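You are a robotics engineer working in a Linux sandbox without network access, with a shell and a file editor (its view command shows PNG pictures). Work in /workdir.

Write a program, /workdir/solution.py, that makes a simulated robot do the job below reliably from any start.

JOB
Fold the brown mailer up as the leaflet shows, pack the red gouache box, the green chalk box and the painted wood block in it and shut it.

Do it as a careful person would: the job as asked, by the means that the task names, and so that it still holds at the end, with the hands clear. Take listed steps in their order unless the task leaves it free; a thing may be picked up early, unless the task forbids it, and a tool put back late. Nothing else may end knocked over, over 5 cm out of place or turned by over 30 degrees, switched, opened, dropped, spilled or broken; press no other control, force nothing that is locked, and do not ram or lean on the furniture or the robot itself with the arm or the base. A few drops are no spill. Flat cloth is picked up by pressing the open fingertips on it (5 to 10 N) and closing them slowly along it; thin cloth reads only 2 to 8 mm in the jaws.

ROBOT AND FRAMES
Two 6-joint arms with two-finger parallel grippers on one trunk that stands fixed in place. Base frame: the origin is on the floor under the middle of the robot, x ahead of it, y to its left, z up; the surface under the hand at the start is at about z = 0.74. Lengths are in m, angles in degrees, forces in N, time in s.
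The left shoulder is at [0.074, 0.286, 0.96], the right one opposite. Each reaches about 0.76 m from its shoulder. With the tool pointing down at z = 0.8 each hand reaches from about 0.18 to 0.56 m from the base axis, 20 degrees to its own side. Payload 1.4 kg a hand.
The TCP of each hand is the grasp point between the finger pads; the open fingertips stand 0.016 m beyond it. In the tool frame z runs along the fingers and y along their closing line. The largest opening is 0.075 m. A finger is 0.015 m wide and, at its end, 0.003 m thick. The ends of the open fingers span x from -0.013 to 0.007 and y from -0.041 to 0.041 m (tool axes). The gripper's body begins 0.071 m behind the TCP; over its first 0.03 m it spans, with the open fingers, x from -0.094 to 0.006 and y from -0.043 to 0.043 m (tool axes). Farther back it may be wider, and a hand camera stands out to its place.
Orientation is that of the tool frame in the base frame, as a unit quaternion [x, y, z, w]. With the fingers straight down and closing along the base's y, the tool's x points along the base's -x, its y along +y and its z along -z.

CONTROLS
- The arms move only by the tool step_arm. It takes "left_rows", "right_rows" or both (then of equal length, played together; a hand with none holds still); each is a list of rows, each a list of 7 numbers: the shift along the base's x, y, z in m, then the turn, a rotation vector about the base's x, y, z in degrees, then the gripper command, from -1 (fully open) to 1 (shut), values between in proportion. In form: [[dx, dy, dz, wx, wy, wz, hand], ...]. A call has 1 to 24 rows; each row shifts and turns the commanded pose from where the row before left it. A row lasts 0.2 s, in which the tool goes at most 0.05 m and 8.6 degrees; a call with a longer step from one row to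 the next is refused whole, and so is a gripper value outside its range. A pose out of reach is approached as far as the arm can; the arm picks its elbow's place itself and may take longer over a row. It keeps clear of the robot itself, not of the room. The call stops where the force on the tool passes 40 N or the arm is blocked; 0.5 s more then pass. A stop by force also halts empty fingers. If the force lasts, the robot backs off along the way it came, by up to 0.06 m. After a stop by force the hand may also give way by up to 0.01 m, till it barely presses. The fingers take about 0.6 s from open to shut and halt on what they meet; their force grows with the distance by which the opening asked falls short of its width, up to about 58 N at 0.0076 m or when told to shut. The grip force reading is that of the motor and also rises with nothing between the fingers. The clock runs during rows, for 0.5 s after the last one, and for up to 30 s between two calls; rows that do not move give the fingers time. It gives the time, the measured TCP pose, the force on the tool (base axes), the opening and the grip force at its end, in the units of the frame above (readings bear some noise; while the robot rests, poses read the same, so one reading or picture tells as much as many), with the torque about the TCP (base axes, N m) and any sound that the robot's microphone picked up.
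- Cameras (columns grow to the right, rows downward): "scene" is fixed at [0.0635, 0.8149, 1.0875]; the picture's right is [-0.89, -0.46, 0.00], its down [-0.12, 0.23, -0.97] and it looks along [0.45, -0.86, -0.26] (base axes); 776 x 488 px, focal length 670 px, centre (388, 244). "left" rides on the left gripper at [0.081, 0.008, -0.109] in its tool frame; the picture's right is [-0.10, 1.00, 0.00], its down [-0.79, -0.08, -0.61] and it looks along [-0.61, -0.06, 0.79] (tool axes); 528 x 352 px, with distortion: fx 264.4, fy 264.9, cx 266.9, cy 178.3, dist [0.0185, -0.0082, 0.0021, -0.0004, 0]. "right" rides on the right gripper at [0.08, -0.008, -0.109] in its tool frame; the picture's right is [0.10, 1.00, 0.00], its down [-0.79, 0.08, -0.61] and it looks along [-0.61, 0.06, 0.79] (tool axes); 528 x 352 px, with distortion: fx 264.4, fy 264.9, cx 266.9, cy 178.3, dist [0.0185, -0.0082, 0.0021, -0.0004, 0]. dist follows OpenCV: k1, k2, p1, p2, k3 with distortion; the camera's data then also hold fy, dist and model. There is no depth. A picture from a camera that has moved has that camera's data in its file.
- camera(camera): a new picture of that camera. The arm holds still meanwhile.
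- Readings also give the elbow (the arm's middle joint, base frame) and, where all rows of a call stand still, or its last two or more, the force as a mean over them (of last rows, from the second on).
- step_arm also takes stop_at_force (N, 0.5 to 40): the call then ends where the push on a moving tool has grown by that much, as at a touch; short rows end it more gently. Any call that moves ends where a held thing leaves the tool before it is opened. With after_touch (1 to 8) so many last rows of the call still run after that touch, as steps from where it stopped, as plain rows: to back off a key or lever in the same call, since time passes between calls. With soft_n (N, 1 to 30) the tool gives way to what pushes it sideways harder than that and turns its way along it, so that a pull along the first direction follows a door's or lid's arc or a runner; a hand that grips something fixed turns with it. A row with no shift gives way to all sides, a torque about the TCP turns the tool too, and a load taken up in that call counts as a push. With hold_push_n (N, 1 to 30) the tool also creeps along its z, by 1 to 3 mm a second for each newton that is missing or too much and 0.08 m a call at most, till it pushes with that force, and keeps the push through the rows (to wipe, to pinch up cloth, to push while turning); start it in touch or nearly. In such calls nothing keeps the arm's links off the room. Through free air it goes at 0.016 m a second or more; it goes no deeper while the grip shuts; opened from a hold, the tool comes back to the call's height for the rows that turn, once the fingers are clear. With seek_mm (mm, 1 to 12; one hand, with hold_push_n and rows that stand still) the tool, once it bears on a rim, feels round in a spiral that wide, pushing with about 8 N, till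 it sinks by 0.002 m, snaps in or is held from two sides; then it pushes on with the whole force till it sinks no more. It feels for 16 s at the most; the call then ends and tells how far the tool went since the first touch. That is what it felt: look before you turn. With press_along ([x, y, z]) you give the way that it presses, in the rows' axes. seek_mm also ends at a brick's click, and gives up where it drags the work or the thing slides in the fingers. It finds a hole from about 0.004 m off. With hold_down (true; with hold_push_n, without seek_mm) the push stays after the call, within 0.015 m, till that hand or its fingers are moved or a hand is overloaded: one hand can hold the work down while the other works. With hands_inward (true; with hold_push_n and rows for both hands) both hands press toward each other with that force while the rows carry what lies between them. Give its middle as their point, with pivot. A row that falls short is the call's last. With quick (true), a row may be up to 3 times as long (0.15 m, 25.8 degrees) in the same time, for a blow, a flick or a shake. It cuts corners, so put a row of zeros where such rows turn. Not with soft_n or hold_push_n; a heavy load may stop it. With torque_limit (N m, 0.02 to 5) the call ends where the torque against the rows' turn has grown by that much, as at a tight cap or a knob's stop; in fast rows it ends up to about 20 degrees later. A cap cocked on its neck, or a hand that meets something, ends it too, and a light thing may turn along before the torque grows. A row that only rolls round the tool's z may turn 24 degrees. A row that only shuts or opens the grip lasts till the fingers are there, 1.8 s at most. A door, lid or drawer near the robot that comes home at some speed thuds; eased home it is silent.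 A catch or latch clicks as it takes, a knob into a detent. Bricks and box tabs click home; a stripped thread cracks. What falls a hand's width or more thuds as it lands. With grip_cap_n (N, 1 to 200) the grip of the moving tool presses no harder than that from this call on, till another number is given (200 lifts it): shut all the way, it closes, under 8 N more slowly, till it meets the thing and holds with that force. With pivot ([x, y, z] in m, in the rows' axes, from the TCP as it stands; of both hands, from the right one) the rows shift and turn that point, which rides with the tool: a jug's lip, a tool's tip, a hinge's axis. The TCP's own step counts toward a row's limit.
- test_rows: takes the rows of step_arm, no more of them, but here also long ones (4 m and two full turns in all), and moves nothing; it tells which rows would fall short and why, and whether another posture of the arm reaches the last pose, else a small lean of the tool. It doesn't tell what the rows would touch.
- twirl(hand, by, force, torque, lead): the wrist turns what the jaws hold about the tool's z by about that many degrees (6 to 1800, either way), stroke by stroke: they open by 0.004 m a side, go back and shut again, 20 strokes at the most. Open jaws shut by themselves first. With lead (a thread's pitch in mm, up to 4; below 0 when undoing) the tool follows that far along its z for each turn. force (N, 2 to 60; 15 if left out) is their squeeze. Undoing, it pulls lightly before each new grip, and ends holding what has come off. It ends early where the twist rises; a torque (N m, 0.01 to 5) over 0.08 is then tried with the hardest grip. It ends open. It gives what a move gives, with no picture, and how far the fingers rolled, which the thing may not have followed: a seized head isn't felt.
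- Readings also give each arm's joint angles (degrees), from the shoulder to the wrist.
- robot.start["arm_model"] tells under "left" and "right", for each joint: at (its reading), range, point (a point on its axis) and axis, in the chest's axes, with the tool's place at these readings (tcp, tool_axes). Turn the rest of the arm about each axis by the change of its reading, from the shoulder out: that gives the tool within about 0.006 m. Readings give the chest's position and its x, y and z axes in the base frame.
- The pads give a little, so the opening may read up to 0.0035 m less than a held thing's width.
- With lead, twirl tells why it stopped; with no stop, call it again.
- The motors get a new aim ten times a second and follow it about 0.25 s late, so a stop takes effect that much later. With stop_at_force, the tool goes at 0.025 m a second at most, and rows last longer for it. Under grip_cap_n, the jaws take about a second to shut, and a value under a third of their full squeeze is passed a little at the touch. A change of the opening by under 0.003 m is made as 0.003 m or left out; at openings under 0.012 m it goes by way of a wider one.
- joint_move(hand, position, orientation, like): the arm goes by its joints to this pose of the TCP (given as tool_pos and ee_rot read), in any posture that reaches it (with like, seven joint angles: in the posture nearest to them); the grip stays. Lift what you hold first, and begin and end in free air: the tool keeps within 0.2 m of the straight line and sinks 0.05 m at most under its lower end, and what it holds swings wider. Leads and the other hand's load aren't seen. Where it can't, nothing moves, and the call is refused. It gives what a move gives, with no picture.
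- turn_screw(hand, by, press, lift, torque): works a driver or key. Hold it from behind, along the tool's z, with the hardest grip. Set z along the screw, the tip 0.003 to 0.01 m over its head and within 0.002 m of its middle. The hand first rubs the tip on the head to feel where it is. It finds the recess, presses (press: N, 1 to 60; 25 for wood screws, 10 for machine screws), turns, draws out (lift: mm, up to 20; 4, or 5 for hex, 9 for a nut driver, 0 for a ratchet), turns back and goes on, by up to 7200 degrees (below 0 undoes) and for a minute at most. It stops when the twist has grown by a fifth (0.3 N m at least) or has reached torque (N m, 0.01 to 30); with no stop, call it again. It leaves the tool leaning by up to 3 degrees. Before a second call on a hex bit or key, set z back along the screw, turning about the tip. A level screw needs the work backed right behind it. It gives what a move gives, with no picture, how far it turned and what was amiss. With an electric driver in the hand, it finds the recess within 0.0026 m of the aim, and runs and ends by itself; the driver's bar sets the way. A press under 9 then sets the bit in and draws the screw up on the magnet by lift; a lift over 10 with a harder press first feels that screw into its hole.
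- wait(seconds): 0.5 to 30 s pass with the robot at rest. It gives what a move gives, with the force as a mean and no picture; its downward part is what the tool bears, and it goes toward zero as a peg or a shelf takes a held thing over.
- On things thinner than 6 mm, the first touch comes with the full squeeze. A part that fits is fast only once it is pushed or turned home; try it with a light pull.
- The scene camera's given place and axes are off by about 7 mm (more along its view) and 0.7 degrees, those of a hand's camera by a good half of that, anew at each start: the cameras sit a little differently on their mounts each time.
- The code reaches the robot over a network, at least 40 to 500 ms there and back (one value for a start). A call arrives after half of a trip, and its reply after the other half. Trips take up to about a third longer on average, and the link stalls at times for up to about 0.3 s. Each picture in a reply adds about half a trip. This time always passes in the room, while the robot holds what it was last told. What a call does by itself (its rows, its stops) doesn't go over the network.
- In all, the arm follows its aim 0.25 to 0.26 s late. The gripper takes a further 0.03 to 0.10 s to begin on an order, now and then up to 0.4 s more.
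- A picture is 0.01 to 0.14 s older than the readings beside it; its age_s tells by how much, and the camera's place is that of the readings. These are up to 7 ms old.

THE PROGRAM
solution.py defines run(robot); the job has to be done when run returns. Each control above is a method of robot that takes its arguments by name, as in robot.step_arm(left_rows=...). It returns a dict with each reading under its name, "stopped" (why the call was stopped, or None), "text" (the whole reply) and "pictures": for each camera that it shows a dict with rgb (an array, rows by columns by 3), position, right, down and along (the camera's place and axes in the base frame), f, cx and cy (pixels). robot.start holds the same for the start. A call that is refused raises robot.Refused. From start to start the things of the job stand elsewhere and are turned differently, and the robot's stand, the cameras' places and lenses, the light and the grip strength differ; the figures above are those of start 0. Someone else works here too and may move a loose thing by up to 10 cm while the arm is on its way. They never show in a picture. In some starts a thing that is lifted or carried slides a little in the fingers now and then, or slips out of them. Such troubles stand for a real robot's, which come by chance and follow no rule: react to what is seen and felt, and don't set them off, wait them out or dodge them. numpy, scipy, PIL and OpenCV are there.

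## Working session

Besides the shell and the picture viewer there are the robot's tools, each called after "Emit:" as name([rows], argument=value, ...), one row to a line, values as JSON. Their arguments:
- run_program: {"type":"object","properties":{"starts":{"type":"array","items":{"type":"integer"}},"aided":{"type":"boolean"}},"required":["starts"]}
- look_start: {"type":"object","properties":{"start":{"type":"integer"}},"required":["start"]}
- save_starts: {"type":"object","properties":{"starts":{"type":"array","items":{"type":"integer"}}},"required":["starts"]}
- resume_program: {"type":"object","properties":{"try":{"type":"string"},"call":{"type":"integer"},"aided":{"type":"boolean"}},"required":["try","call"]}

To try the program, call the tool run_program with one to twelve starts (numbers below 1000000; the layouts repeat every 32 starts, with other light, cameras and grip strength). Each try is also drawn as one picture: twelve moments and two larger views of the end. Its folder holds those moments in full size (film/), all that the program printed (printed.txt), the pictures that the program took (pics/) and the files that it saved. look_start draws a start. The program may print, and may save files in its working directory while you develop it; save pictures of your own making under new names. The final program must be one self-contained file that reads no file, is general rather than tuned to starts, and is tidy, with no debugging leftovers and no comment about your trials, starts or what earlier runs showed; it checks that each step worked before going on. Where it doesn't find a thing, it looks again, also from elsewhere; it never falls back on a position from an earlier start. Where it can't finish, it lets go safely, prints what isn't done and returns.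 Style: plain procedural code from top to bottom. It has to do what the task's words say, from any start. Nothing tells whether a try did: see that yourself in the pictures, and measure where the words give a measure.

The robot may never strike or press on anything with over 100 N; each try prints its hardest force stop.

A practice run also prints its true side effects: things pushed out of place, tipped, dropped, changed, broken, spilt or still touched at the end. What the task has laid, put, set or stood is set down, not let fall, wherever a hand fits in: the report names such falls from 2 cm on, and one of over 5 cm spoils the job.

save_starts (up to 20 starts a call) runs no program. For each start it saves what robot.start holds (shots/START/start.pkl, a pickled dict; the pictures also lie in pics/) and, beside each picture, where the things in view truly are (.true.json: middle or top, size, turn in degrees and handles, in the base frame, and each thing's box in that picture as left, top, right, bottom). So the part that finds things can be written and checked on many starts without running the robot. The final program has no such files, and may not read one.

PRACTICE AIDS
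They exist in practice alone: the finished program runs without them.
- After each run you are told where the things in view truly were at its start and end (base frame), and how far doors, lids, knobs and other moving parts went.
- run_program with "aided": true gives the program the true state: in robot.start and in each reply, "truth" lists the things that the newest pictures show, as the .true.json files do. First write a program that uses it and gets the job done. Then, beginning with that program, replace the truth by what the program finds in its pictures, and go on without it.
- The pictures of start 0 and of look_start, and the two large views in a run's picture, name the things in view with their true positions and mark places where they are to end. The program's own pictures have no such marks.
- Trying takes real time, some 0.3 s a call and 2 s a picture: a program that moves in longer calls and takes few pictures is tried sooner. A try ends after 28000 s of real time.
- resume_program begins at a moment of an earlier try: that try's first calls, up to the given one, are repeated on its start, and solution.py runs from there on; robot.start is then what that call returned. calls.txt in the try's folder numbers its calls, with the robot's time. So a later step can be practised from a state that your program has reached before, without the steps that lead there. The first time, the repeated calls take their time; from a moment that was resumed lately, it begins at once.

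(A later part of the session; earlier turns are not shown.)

```bash
cd /workdir && sed -n 430,841p steps.py
```

```text
    """Takes the tuck and pulls the lid and the back wall up with it, so that they stay off the table."""
    def holding_tuck(back, slope, gap=0, beyond=0, pull=2, **pace):
        out, up = 56.5 + 178.8 * cos(back) + (44 + beyond) * cos(slope), 1.5 + 178.8 * sin(back) + (44 + beyond) * sin(slope)
        return key(hand, 0, out, up, 90 - slope, 20, gap=gap, push=(0, pull * cos(back), pull * sin(back)), **pace)

    move_both({hand: [key(hand, 0, 320, 90, 10)], -hand: [key(-hand, 0, 130, 100, 20)]})
    move(-hand, *hold(-hand, -20, -165, 38, force=20, over=80))
    lift_edge(hand, 0, 235.3, 63.7)
    move(-hand, *rise(-hand, 40), *hold(-hand, 0, 25, 55, force=18, over=70))
    move(hand, holding_tuck(0, 42, 70, 61, 0), holding_tuck(0, 42, 70, 4, 0, step=12), holding_tuck(0, 42, 10, pull=0, rows=6))
    shut(hand, 25)
    note('pinch', hand)
    need(pinching(hand, 1), 'the fingers missed the tuck')
    move(hand, *[holding_tuck(*shape) for shape in np.linspace((0, 42), (85, 72), 17)[1:]])
    note('up', hand)
    pause(2)
    move(hand, *[holding_tuck(*shape, pull=1) for shape in np.linspace((85, 72), (45, 52), 7)[1:]], holding_tuck(45, 52, 40, pull=0, rows=4), holding_tuck(45, 52, 40, 45, 0))
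    note('let go', hand)


def fold_back_wall():
    hand = state['lid_hand']
    angle = state['folds'].get('back', 0) > 10 and look_at_walls()[1]
    if angle > 62:
        return True
    state['folds'].update(back=81, tuck=8)
    if angle < 10:
        pull_lid_up(hand)
    else:
        move(-hand, *hold(-hand, 0, 25, 55, force=18, over=90))
    move(hand, key(hand, 10, 325, 150, 45), key(hand, 10, 310, 36, 60), key(hand, 10, 200, 24, 62), on_wall(hand, 35, 62, step=12))
    note('under', hand)
    overfold_wall(hand, 45, (62, 40))
    move(hand, key(hand, 10, 190, 60, 40), key(hand, 0, 280, 120, 30))
    move(-hand, key(-hand, 0, 25, CARD + 3, 55, rows=3), key(-hand, 0, 120, 70, 55))
    note('free', hand)


def over_lid(hand):
    """The way of the hand on the lid's side over the standing lid to the middle of the box."""
    return [key(hand, 0, 240, 270, 25, 35), key(hand, 0, 0, 275, 10, 38), key(hand, 0, -25, 200, 0, 30)]


def fold_front_wall():
    hand = -state['lid_hand']
    if state['folds']['front'] > 62 and look_at_walls()[0] > 62:
        return True
    state['folds']['front'] = 81
    move(hand, key(hand, 20, 240, 90, 40))
    move(-hand, *over_lid(-hand), key(-hand, -20, -20, 40, 0, 30), *hold(-hand, -20, 20, 0, 30, over=30))
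    note('hold', -hand)
    move(hand, key(hand, 20, 150, 60, 45), key(hand, 20, 145, 25, 45), key(hand, 20, 140, 8, 45), on_wall(hand, 10, 45, 58, rows=2))
    overfold_wall(hand, 25, (48, 48))
    move(hand, key(hand, 10, 130, 110, 30), key(hand, 0, 260, 130, 30))
    move(-hand, *rise(-hand, 30), key(-hand, -20, -20, 60, 0, 30), *over_lid(-hand)[::-1])
    note('free', hand)


def turn_box():
    """Takes the front wall and turns the box so that the lid is at the far side."""
    hand = state['lid_hand']
    if abs(wrap(state['box'][2] + 90)) < 45:
        check_box(['front', 'back'])
        return True
    grip = lambda up, gap, out=-58, **more: key(hand, -35, out, up, 0, 20, gap=gap, **more)
    move_both({hand: over_lid(hand), -hand: [key(-hand, 0, 330, 150, 20)]})
    move(hand, grip(110, 0, -20), grip(110, 70, -52), grip(42, 70, -52), grip(42, 10, -56, rows=5))
    shut(hand, 25)
    note('grip', hand)
    need(pinching(hand, 1), 'the fingers missed the front wall')
    first, aim = state['box'], state[hand]['aim']
    change = way_to_place()
    middle = np.r_[first[:2], 0]
    move(hand, *[dict(at=middle + np.r_[t * change[:2], 0] + rot_z(t * change[2]) @ (aim['at'] - middle), rot=rot_z(t * change[2]) @ aim['rot'])
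                 for t in np.linspace(0, 1, 21)[1:]])
    state['box'] = first + change
    move(hand, dict(gap=40, rows=4), *rise(hand, 130))
    note('turned', hand)


def on_ear(end, angle, wall, up, reach=38):
    """A point just outside the ear of the back wall (end 1) or of the front wall (end -1): ahead, out, up."""
    inward = reach * sin(angle) - 4 * cos(angle)
    return end * (56.5 + up * cos(wall) - inward * sin(wall)), 87.4 + reach * cos(angle) + 4 * sin(angle), 1.5 + up * sin(wall) + inward * cos(wall)


def sweep_back_ear(hand):
    """The push stays low, where it folds the ear sooner than its wall."""
    def sweeping(a):
        tip = on_ear(1, a, np.interp(a, [90, 168], [80, 60]), np.interp(a, [30, 80, 115, 150], [21, 28, 28, 23]), np.interp(a, [20, 60, 100, 140], [30, 23, 23, 35]))
        return key(hand, *tip, np.interp(a, [70, 130], [58, 46]), np.interp(a, [20, 120], [-6, 35]), np.interp(a, [60, 130], [0, 35]))

    move(hand, key(hand, 20, 220, 80, 50, 10), key(hand, 92, 190, 35, 58, 0), key(hand, 90, 120, 23, 58, -3, step=15))
    for part in np.split(np.linspace(0, 160, 24), 6):
        move(hand, *map(sweeping, part))
        note('sweep', hand)
    settle(hand)
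    pause(3)
    note('dwelt', hand)
    move(hand, *map(sweeping, (145, 130, 110, 90)), key(hand, 5, 150, 55, 50, 25, 10))
    note('free', hand)


def erect_back_wall(hand):
    """A fingertip behind the lid's wing brings the back wall up again."""
    on_wing = lambda angle, out=115, **more: key(hand, 60 + 120 * cos(angle), out, 120 * sin(angle), 58, 12, **more)
    move(hand, key(hand, 40, 230, 100, 50, 10), on_wing(40, 190), *map(on_wing, range(40, 93, 4)), dict(rows=3))
    move(hand, on_wing(68, step=8), on_wing(68, 200), aside(hand))
    state['folds']['back'] = 79
    note('erect', hand)


def pinch_front_ear(hand):
    """One finger sweeps the ear round, then both pinch it against the wall."""
    def far_finger(ahead, out, up, gap, pitch=0, spin=-90, **more):
        return key(hand, ahead, out, up, 49, pitch, spin, gap, finger=1, **more)

    sweeping = lambda a, *pose, **pace: far_finger(*on_ear(-1, a, 82, 24, np.interp(a, [30, 70], [41, 33])), *pose, **pace)
    move(hand, far_finger(0, 190, 70, 0, 0), far_finger(-65, 165, 35, 0, 5, -100), far_finger(-85, 150, 28, 0, 10, -112), far_finger(-85, 131, 26, 0, 15, -112, step=15),
         *[sweeping(a, 0, 20, -112) for a in np.linspace(0, 56, 8)])
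    note('sweep', hand)
    move(hand, sweeping(56, 0))
    note('turn', hand)
    move(hand, sweeping(56, 60, rows=10))
    note('open', hand)
    for part in np.split(np.linspace(62, 115, 9), 3):
        move(hand, *[sweeping(a, 60) for a in part])
        note('sweep', hand)
    move(hand, far_finger(-32, 60, 22, 40, rows=4), far_finger(-51, 56, 22, 10, rows=5), dict(rows=6))
    note('over', hand)
    move(hand, far_finger(-25, 70, 22, 50, rows=5), far_finger(-22, 100, 22, 54, rows=3), far_finger(-22, 150, 70, 54))
    note('free', hand)


def fold_ears(hand):
    folds, front, back = state['folds'], ('front ear', -hand), ('back ear', -hand)
    if back in folds:
        check_box(['front', 'back', front, back])
        folds = state['folds']
    if min(folds.get(front, 0), folds.get(back, 0)) > 65:
        return True
    inside = lambda ahead, up, out=52, **more: key(-hand, ahead, out, up, 10, 30, -25, **more)
    move_both({-hand: [inside(-30, 105), *hold(-hand, 3, 52, 10, 30, -25, over=60)], hand: [key(hand, -20, 190, 120, 30, 20)]})
    note('hold', -hand)
    if folds['back'] < 73:
        erect_back_wall(hand)
    if folds.get(back, 0) <= 65:
        folds[back] = 86
        sweep_back_ear(hand)
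    if folds.get(front, 0) <= 65:
        folds[front] = 86
        pinch_front_ear(hand)
    erect_back_wall(hand)
    move(-hand, inside(3, 10, rows=2), inside(0, 60), inside(-30, 105, 60), aside(-hand))


def bearing(hand, ahead, top, gap, pitch=47, force=0, drag=0, out=87.4, share=1, lean=0, **more):
    """Fingers astride a side of the box; ahead, out and top are the place of the palm's edge."""
    return key(hand, *([ahead, out, top] - tool_axes(hand, lean, pitch) @ PALM * [1, hand, 1]), lean, pitch,
               gap=gap, push=(drag, 0, -force), contact=share * PALM, **more)


def hold_astride(hand, force):
    k = lambda up, **more: key(hand, 0, 84, up, 3, 30, gap=50, **more)
    return [key(hand, -25, 87, 105, 3, 32, gap=50), k(65), k(25), k(12, rows=2), k(CARD, step=3), k(CARD, push=(0, 0, -force), rows=3)]


def draw_ears_down(hand):
    """Stands both walls upright: the palm drags the front ear along, then the fingers draw the back ear down."""
    move(hand, dict(push=np.zeros(3), rows=2), bearing(hand, -61, 86, 34, 42), bearing(hand, -61, 82, 28, 53), bearing(hand, -61, 73, 28, 53, step=3),
         bearing(hand, -61, 73, 28, 53, 3, rows=2))
    move(hand, bearing(hand, -46, 70, 28, 53, 4, 1, step=4))
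    note('drag', hand)
    move(hand, bearing(hand, -46, 70, 0, 53, 4, rows=3), dict(rows=4), grip_cap_n=14)
    move(hand, bearing(hand, -46, 69, 0, 41, 16, share=0.6, rows=6), dict(rows=2))
    note('stroke', hand)


def astride(hand, outer, inner, ahead=0, pitch=32, **more):
    """outer, inner: the tips of the two fingers at a side wall, as out and up."""
    (out, up), (across, higher) = np.add(outer, inner) / 2, np.subtract(inner, outer)
    return key(hand, ahead, out, up, np.degrees(np.arctan2(higher, -across)), pitch, gap=np.hypot(across, higher), **more)


def scoop_side(hand):
    scooping = lambda angle: key(hand, -10, 90.7 + 108 * cos(angle), 1.5 + 108 * sin(angle), 48, 15 + angle / 6, gap=np.clip(angle - 35, 0, 52), finger=-1)
    move(hand, key(hand, -10, 275, 45, 48, 15), key(hand, -10, 270, 25, 48, 15, rows=4), key(hand, -10, 252, 8, 48, 15, rows=4), dict(scooping(3), step=12),
         *map(scooping, range(10, 86, 5)), astride(hand, (99, 58), (62, 102), rows=3))
    note('in', hand)


def gather_side(hand):
    """Takes up a side that has been rolled before and has sprung half open."""
    move(hand, astride(hand, (215, 90), (170, 140), -10, 25), astride(hand, (175, 25), (140, 90), -10, 25, step=15), astride(hand, (130, 40), (95, 105), -5, 28, step=8),
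         astride(hand, (99, 52), (60, 105), step=8))
    note('gather', hand)


def press_crest(hand):
    """The palm bears on the crest of the rolled side while the fingers knead it, till the tabs click into their slots."""
    crest = lambda top, gap, force=0, out=87, **more: bearing(hand, -40, top, gap, 47, force, out=out, **more)
    move(hand, astride(hand, (95, 36), (66, 36), 28, 47, rows=3), crest(82, 24, out=84, rows=3), crest(76, 24, 5, 84, rows=3), crest(75, 24, 12, 86, rows=2), grip_cap_n=50)
    for _ in range(4):
        for squeeze, keys in [(50, [crest(75, 0, 14, 89, rows=4), dict(rows=2)]),
                              (4, [crest(74, 0, 14, 90, rows=3), crest(72, 0, 28, 92, rows=4), crest(72, 0, 28, 88, lean=-7, rows=5), dict(rows=3)]),
                              (50, [crest(72, 18, 28, 92, rows=4), dict(rows=2)]),
                              (50, [crest(72, 0, 24, lean=-3, rows=4), dict(rows=2)]),
                              (12, [crest(72, 0, 28, 82, lean=-8, rows=5), dict(rows=3)]),
                              (50, [crest(72, 20, 24, 78, lean=-7, rows=6), dict(rows=2)])]:
            move(hand, *keys, grip_cap_n=squeeze)
            note('crest', hand)
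            if state['clicks'] or read_gap(hand) < 2 * CARD:
                return


def leave_side(hand):
    move(hand, dict(push=np.zeros(3), gap=max(26, state[hand]['aim']['gap']), rows=5), key(hand, 5, 87.3, 70, 0, 40, gap=32), key(hand, -25, 87.3, 105, 0, 35, gap=32), aside(hand))


def fold_side(hand):
    """First lifts the side's edge off the table, so that a finger can get under it. Then rolls the side over the ears and locks it."""
    outer, top, inner = [(name, -hand) for name in ('outer', 'top', 'inner')]
    clicked = state['folds'].get(top) == 90
    check_box([outer, inner] if inner in state['folds'] else ['front', 'back'])
    folds = state['folds']
    if clicked and folds[outer] > 75:
        folds.update({outer: 90, inner: 90})
        return True
    flat = folds.get(outer, 0) < 25 and folds.get(inner, 0) < 8
    move_both({-hand: hold_astride(-hand, 20 if flat else 15), hand: [key(hand, -29, 220, 120, 15, 20, gap=60)]})
    note('hold', -hand)
    if flat:
        folds.update({outer: 0, inner: 15})
        lift_edge(hand, -29, 165, 72.5, 18, 76)
        leave_side(-hand)
        return False
    (gather_side if folds[outer] > 25 else scoop_side)(hand)
    folds.update({outer: 50, top: 30, inner: 73})
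    state['clicks'] = 0
    move(hand, astride(hand, (99, 52), (48, 86), 5, 35, rows=3))
    note('level', hand)
    if folds.get(('top', hand)) != 90:
        draw_ears_down(-hand)
    move(hand, astride(hand, (99, 48), (46, 62), 15, 40, rows=3), astride(hand, (98, 42), (50, 46), 26, 46, rows=3))
    note('rolled', hand)
    press_crest(hand)
    leave_side(hand)
    leave_side(-hand)
    note('left', 2)
    if state['clicks']:
        folds.update(dict.fromkeys([outer, top, inner, 'front', 'back', ('front ear', -hand), ('back ear', -hand)], 90))


def look_into_box(hand, item, floor):
    """Tells whether the item lies in the box."""
    move(hand, key(hand, -30, 60, 170, 15, 10, -80, OPEN))
    picture = take_picture(hand)
    score, pose = search_item(item, picture, state['box'], 45, floor)
    note('inbox', hand); state['packed'](item, score, pose, picture)
    move(hand, aside(hand))
    return score > 0.5


def pack(item, floor):
    """Lays the item in the middle of the box, on what lies there already."""
    check_box([], [(-70, 150, 170, 10, 15, -50)])
    hand, heading, pitch = pick_up(item)
    if pitch != PACKING_PITCH:
        put_aside(item, hand, heading, pitch)
        return False
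    carrying = lambda ahead, out, up, **pace: key(hand, ahead, out, up, 0, PACKING_PITCH, **pace)
    move(hand, dict(rot=carrying(0, 0, 0)['rot']), carrying(-25, 190, 35, step=25), carrying(-25, 165, 97), carrying(-25, 0, 97, step=25), carrying(0, 0, 92))
    note('carry', hand)
    if holding(hand, item):
        move(hand, carrying(0, 0, floor + 22, step=15), carrying(0, 0, floor + 5, step=3), dict(rows=2))
        note('down', hand)
    move(hand, dict(gap=ITEMS[item][1] + 24), dict(rows=2), key(hand, -5, 0, 100, 0, PACKING_PITCH, gap=OPEN))
    return look_into_box(hand, item, floor)


def on_lid(lid, tuck, reach, off):
    """Ahead and up of a point off the outside of the tuck (reach from its crease) or of the lid (reach below 0)."""
    slope = lid + tuck * (reach > 0)
    return np.array([56.5 - 109.6 * sin(lid) - reach * sin(slope) + off * cos(slope), 70.7 + 109.6 * cos(lid) + reach * cos(slope) + off * sin(slope)])


def look_at_lid(*loose):
    return check_box(list(loose), [(-10, 230, 210, 15, 0, -85, OPEN), (-70, 230, 210, 15, 15, -50, OPEN)])


def fold_tuck(hand):
    """The other hand reaches over the flat wing and pinches the edge of the lid, while a fingertip sweeps the tuck round."""
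    def sweeping(tuck, out=45, force=0):
        ahead, up = on_lid(0, tuck, 48, 7.5)
        return key(hand, ahead, out, up, 70, np.interp(tuck, [0, 70], [26, 10]), -90, push=(-force * cos(tuck), 0, -force * sin(tuck)), tilt=np.interp(tuck, [0, 140], [-45, 20]))

    if look_at_lid('tuck')[0] > 55:
        return True
    state['folds']['tuck'] = 70
    at_lid = lambda out, gap, **more: key(-hand, 55, out, 125 + (out - 68) / 3, 72, 3, -90, gap, **more)
    move(-hand, key(-hand, 20, 210, 150, 50, 15, -55, 60), at_lid(170, 66), at_lid(68, 66, step=20), at_lid(68, 10, rows=6))
    shut(-hand, 25)
    note('clamp', -hand)
    need(pinching(-hand, 1), 'the fingers missed the lid')
    move(hand, key(hand, 40, 190, 190, 55, 15, -50), sweeping(-30, 130), sweeping(-30), *[sweeping(a, force=np.interp(a, [0, 40], [0, 3.5])) for a in np.linspace(-20, 125, 17)])
    note('swept', hand)
    move(hand, sweeping(125, force=3.5 + np.clip((trailing(hand)[2] - 5) / 5, 0, 3)), dict(rows=5))
    note('dwelt', hand)
    move(hand, *map(sweeping, np.linspace(120, 45, 6)), sweeping(45, 130))
    move(-hand, at_lid(68, 50, rows=4), at_lid(170, 50))
    note('free', hand)


def at_wing(hand, angle, gap, reach=42, **more):
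    """The nearer fingertip on the outside of the wing as it stands at this angle."""
    return key(hand, 55 - reach * sin(angle) + 3 * cos(angle), 79.7 + reach * cos(angle) + 2 * sin(angle), 112, 76, 3, -90, gap, finger=-1, **more)


def fold_wing(hand):
    """The other hand holds the front wall. One finger sweeps the wing round, then both pinch it against the lid."""
    wing = 'wing', -hand
    if wing in state['folds'] and look_at_lid(wing)[0] > 60:
        return True
    state['folds'][wing] = 95
    move(hand, key(hand, 20, 220, 160, 50, 15, -55))
    grip_front_wall(-hand)
    move(hand, at_wing(hand, -25, 0, 105), at_wing(hand, -50, 0, 55),
         *[at_wing(hand, a, np.interp(a, [45, 85, 125], [0, 66, 58])) for a in np.linspace(-35, 45, 9)])
    note('sweep', hand)
    move(hand, *[at_wing(hand, a, np.interp(a, [45, 85, 125], [0, 66, 58])) for a in np.linspace(55, 125, 8)])
    note('sweep', hand)
    move(hand, at_wing(hand, 168, 13, 27, rows=7))
    shut(hand, 10)
    pause(1)
    note('pinch', hand)
    move(hand, at_wing(hand, 125, 58, rows=6), at_wing(hand, 85, 62, rows=4), key(hand, 20, 170, 130, 70, 8, -80, 60), key(hand, -20, 230, 150, 40, 15, -55))
    release_front_wall(-hand)
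    note('left', 2)


def around_tuck(hand, lid, tuck, reach, above=0, squeeze=0, press=0, stiffen=0, **pace):
    """One fingertip on the lid and one on the tuck, this far from their crease. press pushes them on, stiffen pushes along the lid."""
    tilt = lid + tuck / 2 - 90
    outward = np.array([-sin(tilt), cos(tilt)])
    on_top, on_tuck = on_lid(lid, tuck, -reach, 1.5), on_lid(lid, tuck, reach, 1.5)
    ahead, up = (on_top + on_tuck) / 2 + (6 + above) * outward
    force = stiffen * np.array([sin(lid), -cos(lid)]) - press * outward
    return key(hand, ahead, 52, up, 70, 7, -90, min(np.linalg.norm(on_top - on_tuck) + above - squeeze, OPEN), push=(force[0], 0, force[1]), tilt=tilt, **pace)


def on_top_of_lid(hand, lid, tilt=8, gap=OPEN, force=0, **pace):
    ahead, up = on_lid(lid, 0, -35, 1.5) + 6 * np.array([-sin(tilt), cos(tilt)])
    return key(hand, ahead, 52, up, 70, 7, -90, gap, finger=1, push=(-force * cos(lid), 0, -force * sin(lid)), tilt=tilt, **pace)


def lid_in_grip(hand, lid):
    """The lid's angle, as told by the place and the opening of the fingers around the tuck's crease."""
    ahead, _, up = (read_tip(hand)[0] - place(hand, 56.5, 0, 70.7)) @ rot_z(wrap(state['box'][2], 90))
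    tilt, beyond = lid + TUCK_STOP / 2 - 90, read_gap(hand) / 2 * np.tan(np.radians(TUCK_STOP / 2)) - 8.7
    return np.degrees(np.arctan2(beyond * sin(tilt) - ahead, up + beyond * cos(tilt)))


def lead_tuck_in(hand, first):
    """Pinches the tuck against the wings and lowers the lid till the tuck's edge is behind the front wall. If it lands on the wall, takes it anew."""
    around = lambda *shape, **pace: around_tuck(hand, *shape, **pace)
    move(hand, key(hand, 40 - first, 170, 220, 55, 15, -50, 60), around(first, 72, 42, 45))
    for harder in (0, 1, 2):
        start, caught = np.array([first + 2, 72, 42, 0, 0, 0, 0]), np.array([first / 2 + 24, TUCK_STOP, 40, 0, 5 + 3 * harder, 1.7, 2.5 + harder])
        over_wall = caught + [22 - first / 2, 0, -5, 0, 0, 0, -1.2]
        move(hand, around(first, 72, 42, 8, step=12), around(*start, rows=2),
             *[around(*shape) for shape in start + np.minimum(np.outer(np.linspace(0.1, 1, 10), [1, 1, 1, 1, 1, 2, 2]), 1) * (caught - start)], grip_cap_n=10)
        note('V', hand)
        move(hand, *[around(*shape) for shape in np.linspace(caught, over_wall, 8)[1:]], grip_cap_n=10)
        note('L46', hand)
        move(hand, *[around(lid, *over_wall[1:]) for lid in range(48, 71, 2)], grip_cap_n=10)
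        note('L70 %.0f' % lid_in_grip(hand, 70), hand)
        if lid_in_grip(hand, 70) > 64:
            return
        first = 28
        move(hand, around(40, *over_wall[1:5], rows=6), around(first, 80, 40, 8, rows=6))
    raise Trouble('the tuck did not pass the front wall')


def shut_lid(hand):
    lid = look_at_lid('lid', 'tuck')[0]
    if lid > 78:
        return True
    on_top = lambda *pose, **more: on_top_of_lid(hand, *pose, **more)
    if lid < 42:
        state['folds'].update(lid=30, tuck=65)
        lead_tuck_in(hand, max(lid, 0))
        move(hand, on_top(71, 24, 41, 4, rows=3), on_top(73, 8, 52, 4.5, rows=4), on_top(76, 6, 64, 4.5, rows=3), grip_cap_n=10)
        note('open', hand)
    else:
        move(hand, key(hand, -30, 170, 190, 50, 15, -50, OPEN), on_top(lid - 15), on_top(76, force=3, step=6))
    state['folds'].update(lid=90, tuck=90)
    move(hand, *[on_top(lid, force=5) for lid in range(78, 91, 3)], on_top(91, force=9, rows=3))
    note('down', hand)
    pause(8)
    move(hand, on_top(90, rows=3), on_top(84, rows=4), on_top(70, rows=3), key(hand, -30, 170, 130, 50, 15, -50))
    note('free', hand)


def jobs():
    floors = CARD + np.cumsum([0] + [height for _, _, height, _ in ITEMS.values()])
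    return [('turn', 'turning the blank', turn_blank), ('edge', "lifting the front wall's edge", start_front_wall), ('back', 'folding the back wall', fold_back_wall),
            ('front', 'folding the front wall', fold_front_wall), ('box', 'turning the box', turn_box),
            *[('ears%+d' % hand, 'folding the %s ears' % HANDS[hand], fold_ears, hand) for hand in HANDS],
            *[('side%+d' % hand, 'locking the %s side' % HANDS[hand], fold_side, hand) for hand in HANDS],
            *[(item[:3], 'packing the ' + item, pack, item, floor) for item, floor in zip(ITEMS, floors)],
            ('tuck', 'folding the tuck', fold_tuck, 1), *[('wing%+d' % hand, 'folding the %s wing' % HANDS[hand], fold_wing, hand) for hand in HANDS],
            ('shut', 'shutting the lid', shut_lid, -1)]
```

```bash
cd /workdir && cat devrun.py; cat seg; cat drys; cat last
```

```text
"""dev wrapper for the real simulator (and the stand-in)"""
import os,time,pickle,traceback,numpy as np
np.set_printoptions(precision=1,suppress=True,linewidth=200)
import steps
from steps import *
SH={'front wall':'F','back wall':'B','lid':'Lid','tuck flap':'T','left ':'l','right ':'r','front ear':'fe','back ear':'be','outer wall':'O','wall top':'t','inner wall':'I','lid wing':'W'}
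def short(n):
    n=n[13:]
    for a,b in SH.items():
        if n==a or (a not in('lid',) and a in n): n=n.replace(a,b)
    return n
def truth(): return state['reply'].get('truth') or []
def true_of(name):
    for t in truth():
        if t['name']==name: return np.array([t['centre'][0]*1000,t['centre'][1]*1000,t['yaw']])
def box_truth(): return true_of('brown mailer')
def true_folds():
    o={}
    for t in truth():
        n=t['name'][13:]
        if 'now' in t and t['name'].startswith('brown mailer '):
            s=1 if n.startswith('right') else -1 if n.startswith('left') else 0; n=n.split(' ',1)[1] if s else n
            n={'front wall':'front','back wall':'back','tuck flap':'tuck','outer wall':'outer','wall top':'top','inner wall':'inner','lid wing':'wing'}.get(n,n); o[(n,s) if s else n]=t['now']
    return o
LAST={}; SHOW=[0]; EXACT=[]
def note(tag,hand=None):
    o='%3d %3.0f %-6s'%(state['robot'].ncalls,state['reply']['time'],tag); Rb=rot_z(wrap(state['box'][2],90)) if 'box' in state else np.eye(3); I=lambda v:'('+','.join('%d'%round(x) for x in v)+')'
    for h in ([hand] if hand in(1,-1) else list(HANDS) if hand==2 else []):
        p,R=read_tip(h); a=state[h]['aim']; m=np.array([1,h,1])
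        o+=' %s e%s w%.0f F%s g%.0f'%(HANDS[h][0],I((p-a['at'])@Rb*m),np.linalg.norm(turn_vector(R@a['rot'].T)),I(reading(h,'contact_force')@Rb*m),read_gap(h))
    for t in truth():
        if 'now' in t and abs(t['now']-LAST.get(t['name'],0))>1.5: o+=' %s=%d'%(short(t['name']),round(t['now'])); LAST[t['name']]=t['now']
    if EXACT and tag=='crest': T=true_folds(); o+=' |'+' '.join('%.1f'%T[n,-hand] if (n,-hand) in T else '-' for n in('outer','top','inner'))+'|'
    b=box_truth()
    if b is not None and 'box' in state:
        d=b-state['box']; d[2]=wrap(d[2])
        if np.abs(d-LAST.get('box',0)).max()>1: o+=' box'+I(d); LAST['box']=d
    for t in truth():
        if t['name']=='brown mailer' and t.get('tilt'): o+=' tilt%d'%t['tilt']
    if state.get('margin',99)<6: o+=' margin%d'%state['margin']
    state['margin']=99; r=state['robot']
    o+=' '.join(getattr(r,'heard',[])); r.heard=[]
    if type(r).__name__=='Sim':
        if getattr(r,'clear',999)<45: o+=' CLEAR%d'%r.clear
        r.clear=999; t=r.touch; r.touch={}; g={}
        for (a,b),f in t.items():
            if f>.3 and (hand not in(1,-1) or a.startswith(HANDS[hand]) or 'finger' not in a or b not in('base',)):
                k=a[0]+a.split()[-1].replace('finger','f').split('.')[0]+'|'+(short(' '*13+b) if 'finger' not in b else b); g[k]=max(g.get(k,0),f)
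        o+='  {'+' '.join('%s %.0f'%x for x in g.items() if x[1]>SHOW[0])+'}'
        o+=' <'+' '.join('%s|%s %.0f'%(short(' '*13+a),short(' '*13+b),f) for (a,b),f in getattr(r,'cards',{}).items() if f>max(1,SHOW[0]))+'>'; r.cards={(0,0):0}
    print(o,flush=True)
import motion
steps.note=motion.note=note
class Proxy:
    def __init__(s,r,n): s.r=r; s.ncalls=n; s.heard=[]; s.Refused=r.Refused; s.start=r.start
    def call(s,name,**kw):
        assert time.time()-T0[0]<LIMIT[0],'out of real time'
        o=getattr(s.r,name)(**kw); s.ncalls+=1
        if name=='camera': SEEN.append(o.get('truth') or [])
        s.heard+=[' ['+l[:70]+']' for l in o['text'].split('\n') if any(w in l.lower() for w in('sound','hear','microphone','click','thud','snap'))]; return o
    def step_arm(s,**k): return s.call('step_arm',**k)
    def camera(s,**k): return s.call('camera',**k)
    def wait(s,**k): return s.call('wait',**k)
    def joint_move(s,**k): return s.call('joint_move',**k)
def begin(robot,resume=None):
    state.clear(); LAST.clear(); hooks()
    if resume:
        n,st=pickle.load(open('/workdir/runs/%s/%s.pkl'%resume,'rb')); state.update(st,robot=Proxy(robot,n))
        for h in HANDS: state[h]['aim'].setdefault('contact',np.zeros(3)); state[h]['command']=(*state[h]['command'][:2],state[h]['aim']['gap'])
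        if 'truth' in robot.start: state['reply']['truth']=robot.start['truth']
    else:
        state.update(robot=robot if type(robot).__name__=='Sim' else Proxy(robot,0),reply=robot.start)
        for h in HANDS:
            if robot.start['pictures']: start_arm(h)
            else: state[h]=dict(offsets=np.zeros(6),shift=np.zeros(3)); start_from_readings(h)
def keep(): return {k:(dict(v,pictures={}) if k=='reply' else v) for k,v in state.items() if k not in('robot','dev') and not callable(v)}
def mark(name):
    pickle.dump((state['robot'].ncalls,keep()),open(name+'.pkl','wb')); print('MARK',name,'call',state['robot'].ncalls,'real %.0f'%(time.time()-T0[0]))
T0=[0]; LIMIT=[9000]
def guarded(robot,f,resume=None):
    T0[0]=time.time(); begin(robot,resume)
    try: f()
    except Exception: print(traceback.format_exc()[-900:]); mark('failed')
    finally: print('\n'*3000)
def snap(hand=None):
    return state['robot'].camera(camera=HANDS.get(hand,'scene'))
# stand-in
def local(s,exact=True):
    begin(s)
    if exact:
        for h in HANDS: state[h]['offsets']=s.off[HANDS[h]].copy(); start_from_readings(h)
        state['box']=box_truth()
def save(name):
    s=state['robot']; pickle.dump((s.snapshot(),s.vis,keep()),open('/workdir/states/'+name,'wb'))
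def load(name):
    from sim import Sim
    snap,vis,st=pickle.load(open('/workdir/states/'+name,'rb')); s=Sim.__new__(Sim); s.__dict__.update(snap); s.vis=vis; s.film=[]; s.hook=None; s.filmdt=None
    state.clear(); state.update(st,robot=s); hooks(); return s
FAR=[(.33,-.45,0),(.5,-.45,0),(.45,.52,0)]
def look(loose,name=None,**kw):
    pics=look_at_box(loose,**kw); T=true_folds(); note('look')
    print('      agree',state['agree'],' '.join('%s %.0f/%s'%(k if isinstance(k,str) else k[0]+'%+d'%k[1],state['folds'][k],'%.0f'%T[k] if k in T else '?') for k in loose))
    if name: pickle.dump((pics,T,box_truth(),{k:v for k,v in state.items() if k not in('robot','dev')}),open(name+'.pics','wb'))
def known():
    state['folds'].update(true_folds())
def preset(folds,box=(.4,0,-90),**kw):
    """stand-in with creases already set: name -> (largest angle, angle now)"""
    from sim import Sim
    import mujoco
    s=Sim(15,mailer=box,items=kw.pop('items',FAR),render=kw.pop('render',False),**kw)
    for h in HANDS: pass
    local(s); move_both({h:[key(h,-40,230,150,20,20)] for h in HANDS})
    for n,(mx,now) in folds.items():
        for c in [c for c in s.cr if c==n or c.split(' ',1)[-1]==n]:
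            i=s.cr.index(c); s.amax[i]=np.radians(mx); s.d.qpos[s.ca[i]]=np.radians(now); s.rest[i]=max(np.radians(now*.84),.57*np.radians(mx)-.15); s.anchor[i]=np.radians(now)+.02
    mujoco.mj_forward(s.m,s.d); pause(.5); state['box']=box_truth(); state['folds']=true_folds(); note('preset'); return s
WALLS={'front wall':(160,89),'back wall':(162,90),'tuck flap':(70,10)}
EARS=dict(WALLS,**{'front ear':(160,85),'back ear':(145,82)})
def full(tag='full',cams=(None,1,-1)):
    T={}
    for c in cams:
        for t in snap(c).get('truth') or []: T[t['name']]=t
    state['reply']['truth']=list(T.values()); LAST.clear(); note(tag)
TRAY=dict(WALLS,**{'front wall':(142,90),'back wall':(142,90),'front ear':(160,90),'back ear':(145,90),'outer wall':(92,90),'wall top':(90,90),'inner wall':(125,90)})
STACK=[(.405,0,0,.0032),(.405,0,0,.0204),(.405,0,0,.0366)]

SEEN=[]; OVERRIDE=[True]; SCENE=[]
def merge(n):
    T={t['name']:t for t in truth()}
    for L in SEEN[-n:]: T.update({t['name']:t for t in L})
    if T: state['reply']['truth']=list(T.values())
def nm(k): return k if isinstance(k,str) else k[0]+'%+d'%k[1]
def dump(tag,*data):
    if type(state['robot']).__name__!='Sim': pickle.dump((*data,{k:v for k,v in keep().items() if k not in('table','work area','reply')}),open('%s%03d.pics'%(tag,state['robot'].ncalls),'wb'))
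def half(p): return dict(p,rgb=cv2.imencode('.jpg',np.uint8(p['rgb'].round()),[1,98,cv2.IMWRITE_JPEG_SAMPLING_FACTOR,cv2.IMWRITE_JPEG_SAMPLING_FACTOR_444])[1],warmth=0,blueness=0)
def whole_pic(p):
    rgb=np.float32(cv2.imdecode(p['rgb'],1)); c=state[p['hand']]['table_colour']; S=rgb.sum(2)+20
    return dict(p,rgb=rgb,warmth=((rgb[...,0]-rgb[...,1])/S-c[0])/.105,blueness=((rgb[...,2]-rgb[...,1])/S-c[1])/.105)
def looked(pics,loose,pose,folds,agree,n):
    merge(len(pics)); T=true_folds(); B=box_truth(); dump('look',list(map(half,pics)),loose,T,B); bad=''
    txt=' '.join('%s %.0f/%s'%(nm(k),folds[k],'%.0f'%T[k] if k in T else '?') for k in loose)
    if B is not None:
        d=pose-B; d[2]=wrap(d[2]); txt+=' err%s'%d
        if np.hypot(*d[:2])>18 or abs(d[2])>5: bad=' WRONG POSE'; pose=B.copy() if OVERRIDE else pose
    for k in loose:
        if k in T and abs(T[k]-folds[k])>15: bad+=' WRONG '+nm(k); folds[k]=T[k] if OVERRIDE else folds[k]
    if SCENE and type(state['robot']).__name__!='Sim': snap(); merge(1)
    state['box']=pose; note('look'); print('         agree %d/%d'%(agree,n),txt,bad,flush=True); return pose,folds
def item_err(item,pose):
    t=true_of(item)
    if t is None: return '?'
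    d=pose-t; d[2]=wrap(d[2],180); return str(d)
def hovered(item,score,pic): merge(1); dump('item',half(pic),item,true_of(item)); print('         %s score %.2f at %s err %s grip %s'%(item[:5],score,state['items'][item],item_err(item,state['items'][item]),np.array(grip_for(state['items'][item]))))
def packed(item,score,pose,pic):
    merge(1); dump('in',half(pic),item,true_of(item)); t=true_of(item); B=box_truth()
    print('         %s score %.2f err %s'%(item[:5],score,item_err(item,pose)),'' if t is None or B is None else 'from box %s'%np.r_[(t-B)[:2],wrap(t[2]-B[2]-90,180)],[(round(x['centre'][2]*1000-740),x.get('tilt',0)) for x in truth() if x['name']==item])
def surveyed():
    merge(4); print('         edge',state['edge'],'far',state['far'],'lid hand',state['lid_hand'],'box',state['box'],*['%s %.2f %s'%(i[:3],s,item_err(i,p)) for i,(s,p) in state['found'].items()])
    m=np.dstack([state['table']*120,state['table']*120+state['work area']*100,state['work area']*100]).astype('u1')
    for p in state['items'].values(): m[distance_to(p)<25]=255
    cv2.imwrite('map.png',m[::-1,::-1])
def hooks(): state.update(looked=looked,hovered=hovered,packed=packed,surveyed=surveyed)
def whole(first=None,last=None,tries=4):
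    if not first: survey(); mark('survey'); clear_work_area(); mark('cleared')
    J=jobs(); names=[j[0] for j in J]
    for name,what,*job in J[names.index(first) if first else 0:names.index(last)+1 if last else None]:
        print('==',name); EXACT[:]=[1]*name.startswith('side'); SCENE[:]=[1]*(name[:4] in('tuck','wing','shut')); persist(what,*job,tries=tries); mark(name)
    if not last: withdraw(); full('end')
def which(robot,cands):
    """the (run, mark) whose reply is the one that this resumed run starts with"""
    for c in cands:
        n,st=pickle.load(open('/workdir/runs/%s/%s.pkl'%c[:2],'rb'))
        if np.allclose(st['reply']['left_tool_pos'],robot.start['left_tool_pos'],atol=6e-4) and abs(st['reply']['time']-robot.start['time'])<1: return c
    raise SystemExit('no mark fits')
def resumed(robot,cands,tries=1):
    c=which(robot,cands); print('began',time.strftime('%X'),c); guarded(robot,lambda:whole(*c[2:],tries=tries),c[:2])
#!/bin/bash
# seg run start first [last] : part of a log
grep -v '^$' runs/$1_start$2/printed.txt | sed -n "/== $3/,/MARK \(${4:-$3}\|failed\)/p" | cut -c1-${W:-150}
#!/bin/bash
# drys N N N ...  (two at a time)
printf '%s\n' "$@" | xargs -P2 -I{} sh -c 'python3 dry.py {} > /tmp/d{}.txt 2>&1'
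for n in "$@"; do echo "--- $n: $(grep MARK /tmp/d$n.txt | tail -1)"; grep -E "Trying|Trouble|WRONG|Error|STOP|centred|platform|leaflet| end " /tmp/d$n.txt | cut -c1-150; done
#!/bin/bash
d=$(ls -d /workdir/runs/* | sort | tail -1); echo $d; grep -v '^\s*$' $d/printed.txt | cut -c1-${1:-260}
```

```bash
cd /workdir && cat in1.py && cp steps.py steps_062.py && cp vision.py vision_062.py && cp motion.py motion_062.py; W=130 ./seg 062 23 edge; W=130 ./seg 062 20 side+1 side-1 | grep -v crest
```

```text
from devrun import *
import glob
ims=[]
for f in sorted(glob.glob('runs/062_start*/in*.pics')):
    p,item,t,st=pickle.load(open(f,'rb')); state.clear(); state.update(st); p=whole_pic(p)
    fl={'red':3,'gre':20,'pai':36}[item[:3]]
    print(f[5:-5],item[:3],' '.join('%s %.2f'%(i[:3],search_item(i,p,state['box'],45,fl)[0]) for i in ITEMS))
    if item[0]=='g' and len(ims)<6:
        c=project(camera_of(p),np.array([*t[:2],776.])).astype(int); s=np.s_[max(c[1]-60,0):max(c[1]-60,0)+120,c[0]-80:c[0]+80]
        ims.append(np.vstack([np.uint8(p['rgb'][s]),np.uint8(255*np.dstack([looks_like(item,p)[s]]*3))]))
cv2.imwrite('v/s.png',np.hstack(ims)[...,::-1])
== edge
 82 143 press  l e(-1,-4,0) w1 F(-4,12,8) g61
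 84 149 top    l e(-5,-19,-12) w3 F(-4,2,0) g60 F=19
 86 156 press  l e(-1,-10,0) w2 F(-3,10,7) g61 F=16
 87 160 top    l e(1,-51,-9) w10 F(-4,5,1) g60 F=84
 89 167 press  l e(-1,-24,2) w4 F(-4,7,2) g60 F=35
 89 167 top    l e(-1,-24,2) w4 F(-4,7,2) g60
 91 174 press  l e(0,-31,3) w6 F(-2,6,7) g60 F=40
 91 174 top    l e(0,-31,3) w6 F(-2,6,7) g60
Trying again: the edge of a flap could not be lifted
100 198 press  l e(-1,-29,2) w5 F(-3,7,7) g60 F=38
100 198 top    l e(-1,-29,2) w5 F(-3,7,7) g60
102 205 press  l e(-1,-23,2) w4 F(-3,5,0) g60 F=33
102 205 top    l e(-1,-23,2) w4 F(-3,5,0) g60
104 212 press  l e(-1,-34,3) w6 F(-3,4,1) g60 F=43
104 212 top    l e(-1,-34,3) w6 F(-3,4,1) g60
106 218 press  l e(0,-32,3) w6 F(-2,8,8) g60 F=41
106 218 top    l e(0,-32,3) w6 F(-2,8,8) g60
Trying again: the edge of a flap could not be lifted
115 242 press  l e(0,-28,2) w5 F(-3,7,8) g60 F=36 box(2,1,1)
115 242 top    l e(0,-28,2) w5 F(-3,7,8) g60
117 249 press  l e(-1,-27,2) w5 F(-2,5,3) g60
117 249 top    l e(-1,-27,2) w5 F(-2,5,3) g60
119 256 press  l e(-2,-34,3) w6 F(-2,4,6) g60 F=41
119 256 top    l e(-2,-34,3) w6 F(-2,4,6) g60
121 263 press  l e(0,-39,4) w7 F(-2,7,8) g60 F=45
121 263 top    l e(0,-39,4) w7 F(-2,7,8) g60
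Trying again: the edge of a flap could not be lifted
130 287 press  l e(0,-27,2) w5 F(-2,6,1) g60 F=34
130 287 top    l e(0,-27,2) w5 F(-2,6,1) g60
132 294 press  l e(-1,-45,4) w8 F(-3,3,2) g60 F=49
132 294 top    l e(-1,-45,4) w8 F(-3,3,2) g60
134 300 press  l e(0,-43,4) w8 F(-3,6,7) g60 F=47
134 300 top    l e(0,-43,4) w8 F(-3,6,7) g60
136 307 press  l e(0,-44,4) w8 F(-2,4,2) g60
136 307 top    l e(0,-44,4) w8 F(-2,4,2) g60
Trying again: the edge of a flap could not be lifted
Traceback (most recent call last):
  File "/workdir/devrun.py", line 82, in guarded
    try: f()
         ~^^
  File "solution.py", line 3, in <lambda>
    def run(robot): guarded(robot,lambda:whole(tries=3))
                                         ~~~~~^^^^^^^^^
  File "/workdir/devrun.py", line 167, in whole
    print('==',name); EXACT[:]=[1]*name.startswith('side'); SCENE[:]=[1]*(name[:4] in('tuck','wing','shut')); persist(what,*job,tr
                                                                                                              ~~~~~~~^^^^^^^^^^^^^
  File "/workdir/steps.py", line 75, in persist
    raise Trouble(what)
motion.Trouble: lifting the front wall's edge
MARK failed call 143 real 451
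== side+1
203 485 look  
         agree 781/1 front 77/? back 83/? err[-1.7  1.   0.9] 
204 493 hold   r e(-13,6,-5) w3 F(-3,-1,26) g50
205 498 press  l e(-5,-5,-4) w1 F(-3,9,5) g61
207 505 top    l e(-1,-13,-8) w3 F(-2,1,0) g60 box(3,-4,-1)
215 518 look   box(2,-2,0)
         agree 757/1 outer-1 0/0 inner-1 -3/? err[-1.8  1.7  0.4] 
216 526 hold   r e(-13,6,-5) w3 F(-3,-1,28) g50 B=80
217 531 press  l e(-6,-5,-4) w1 F(-3,9,6) g60
219 539 top    l e(0,-14,-8) w3 F(-2,2,0) g60 lI=7
227 552 look  
         agree 764/1 outer-1 0/0 inner-1 3/7 err[-1.6  1.7  0.2] 
228 560 hold   r e(-13,6,-5) w3 F(-2,-1,27) g50
229 565 press  l e(-5,3,-5) w2 F(-2,11,9) g61
231 572 top    l e(-3,0,-5) w1 F(-2,5,2) g60 lI=64 lt=13 box(3,-3,-1)
239 586 look   lI=31 lt=0 box(1,-2,-1)
         agree 767/1 outer-1 -1/-0 inner-1 31/31 err[-1.2  1.9  0.7] 
240 593 hold   r e(-8,3,1) w2 F(-3,-1,24) g50
242 603 in     l e(-2,-2,-2) w1 F(-1,2,2) g58 lt=8 lI=52 lO=88 lfe=89
243 605 level  l e(1,-6,4) w2 F(-2,1,-1) g62 lt=11 lI=64 lO=92 lfe=96 lbe=98
245 610 drag   r e(1,4,1) w1 F(-2,3,5) g28 lI=66 rfe=98 lbe=91 box(3,-1,-1)
247 615 stroke r e(5,2,5) w2 F(-2,1,19) g3 rbe=92 rfe=91 B=90
248 617 rolled l e(0,-6,0) w1 F(-3,1,1) g48 lI=117 lO=90
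253 634 left   l e(0,0,-3) w0 F(0,0,-2) g0 r e(-3,1,-2) w1 F(3,-1,0) g11 rfe=83 lI=98 rbe=88 box(-5,-3,1)
Traceback (most recent call last):
  File "/workdir/devrun.py", line 82, in guarded
    try: f()
         ~^^
  File "solution.py", line 3, in <lambda>
    def run(robot): guarded(robot,lambda:whole(tries=3))
                                         ~~~~~^^^^^^^^^
  File "/workdir/devrun.py", line 167, in whole
    print('==',name); EXACT[:]=[1]*name.startswith('side'); SCENE[:]=[1]*(name[:4] in('tuck','wing','shut')); persist(what,*job,tr
                                                                                                              ~~~~~~~^^^^^^^^^^^^^
  File "/workdir/steps.py", line 75, in persist
    raise Trouble(what)
motion.Trouble: locking the left side
MARK failed call 253 real 844
```

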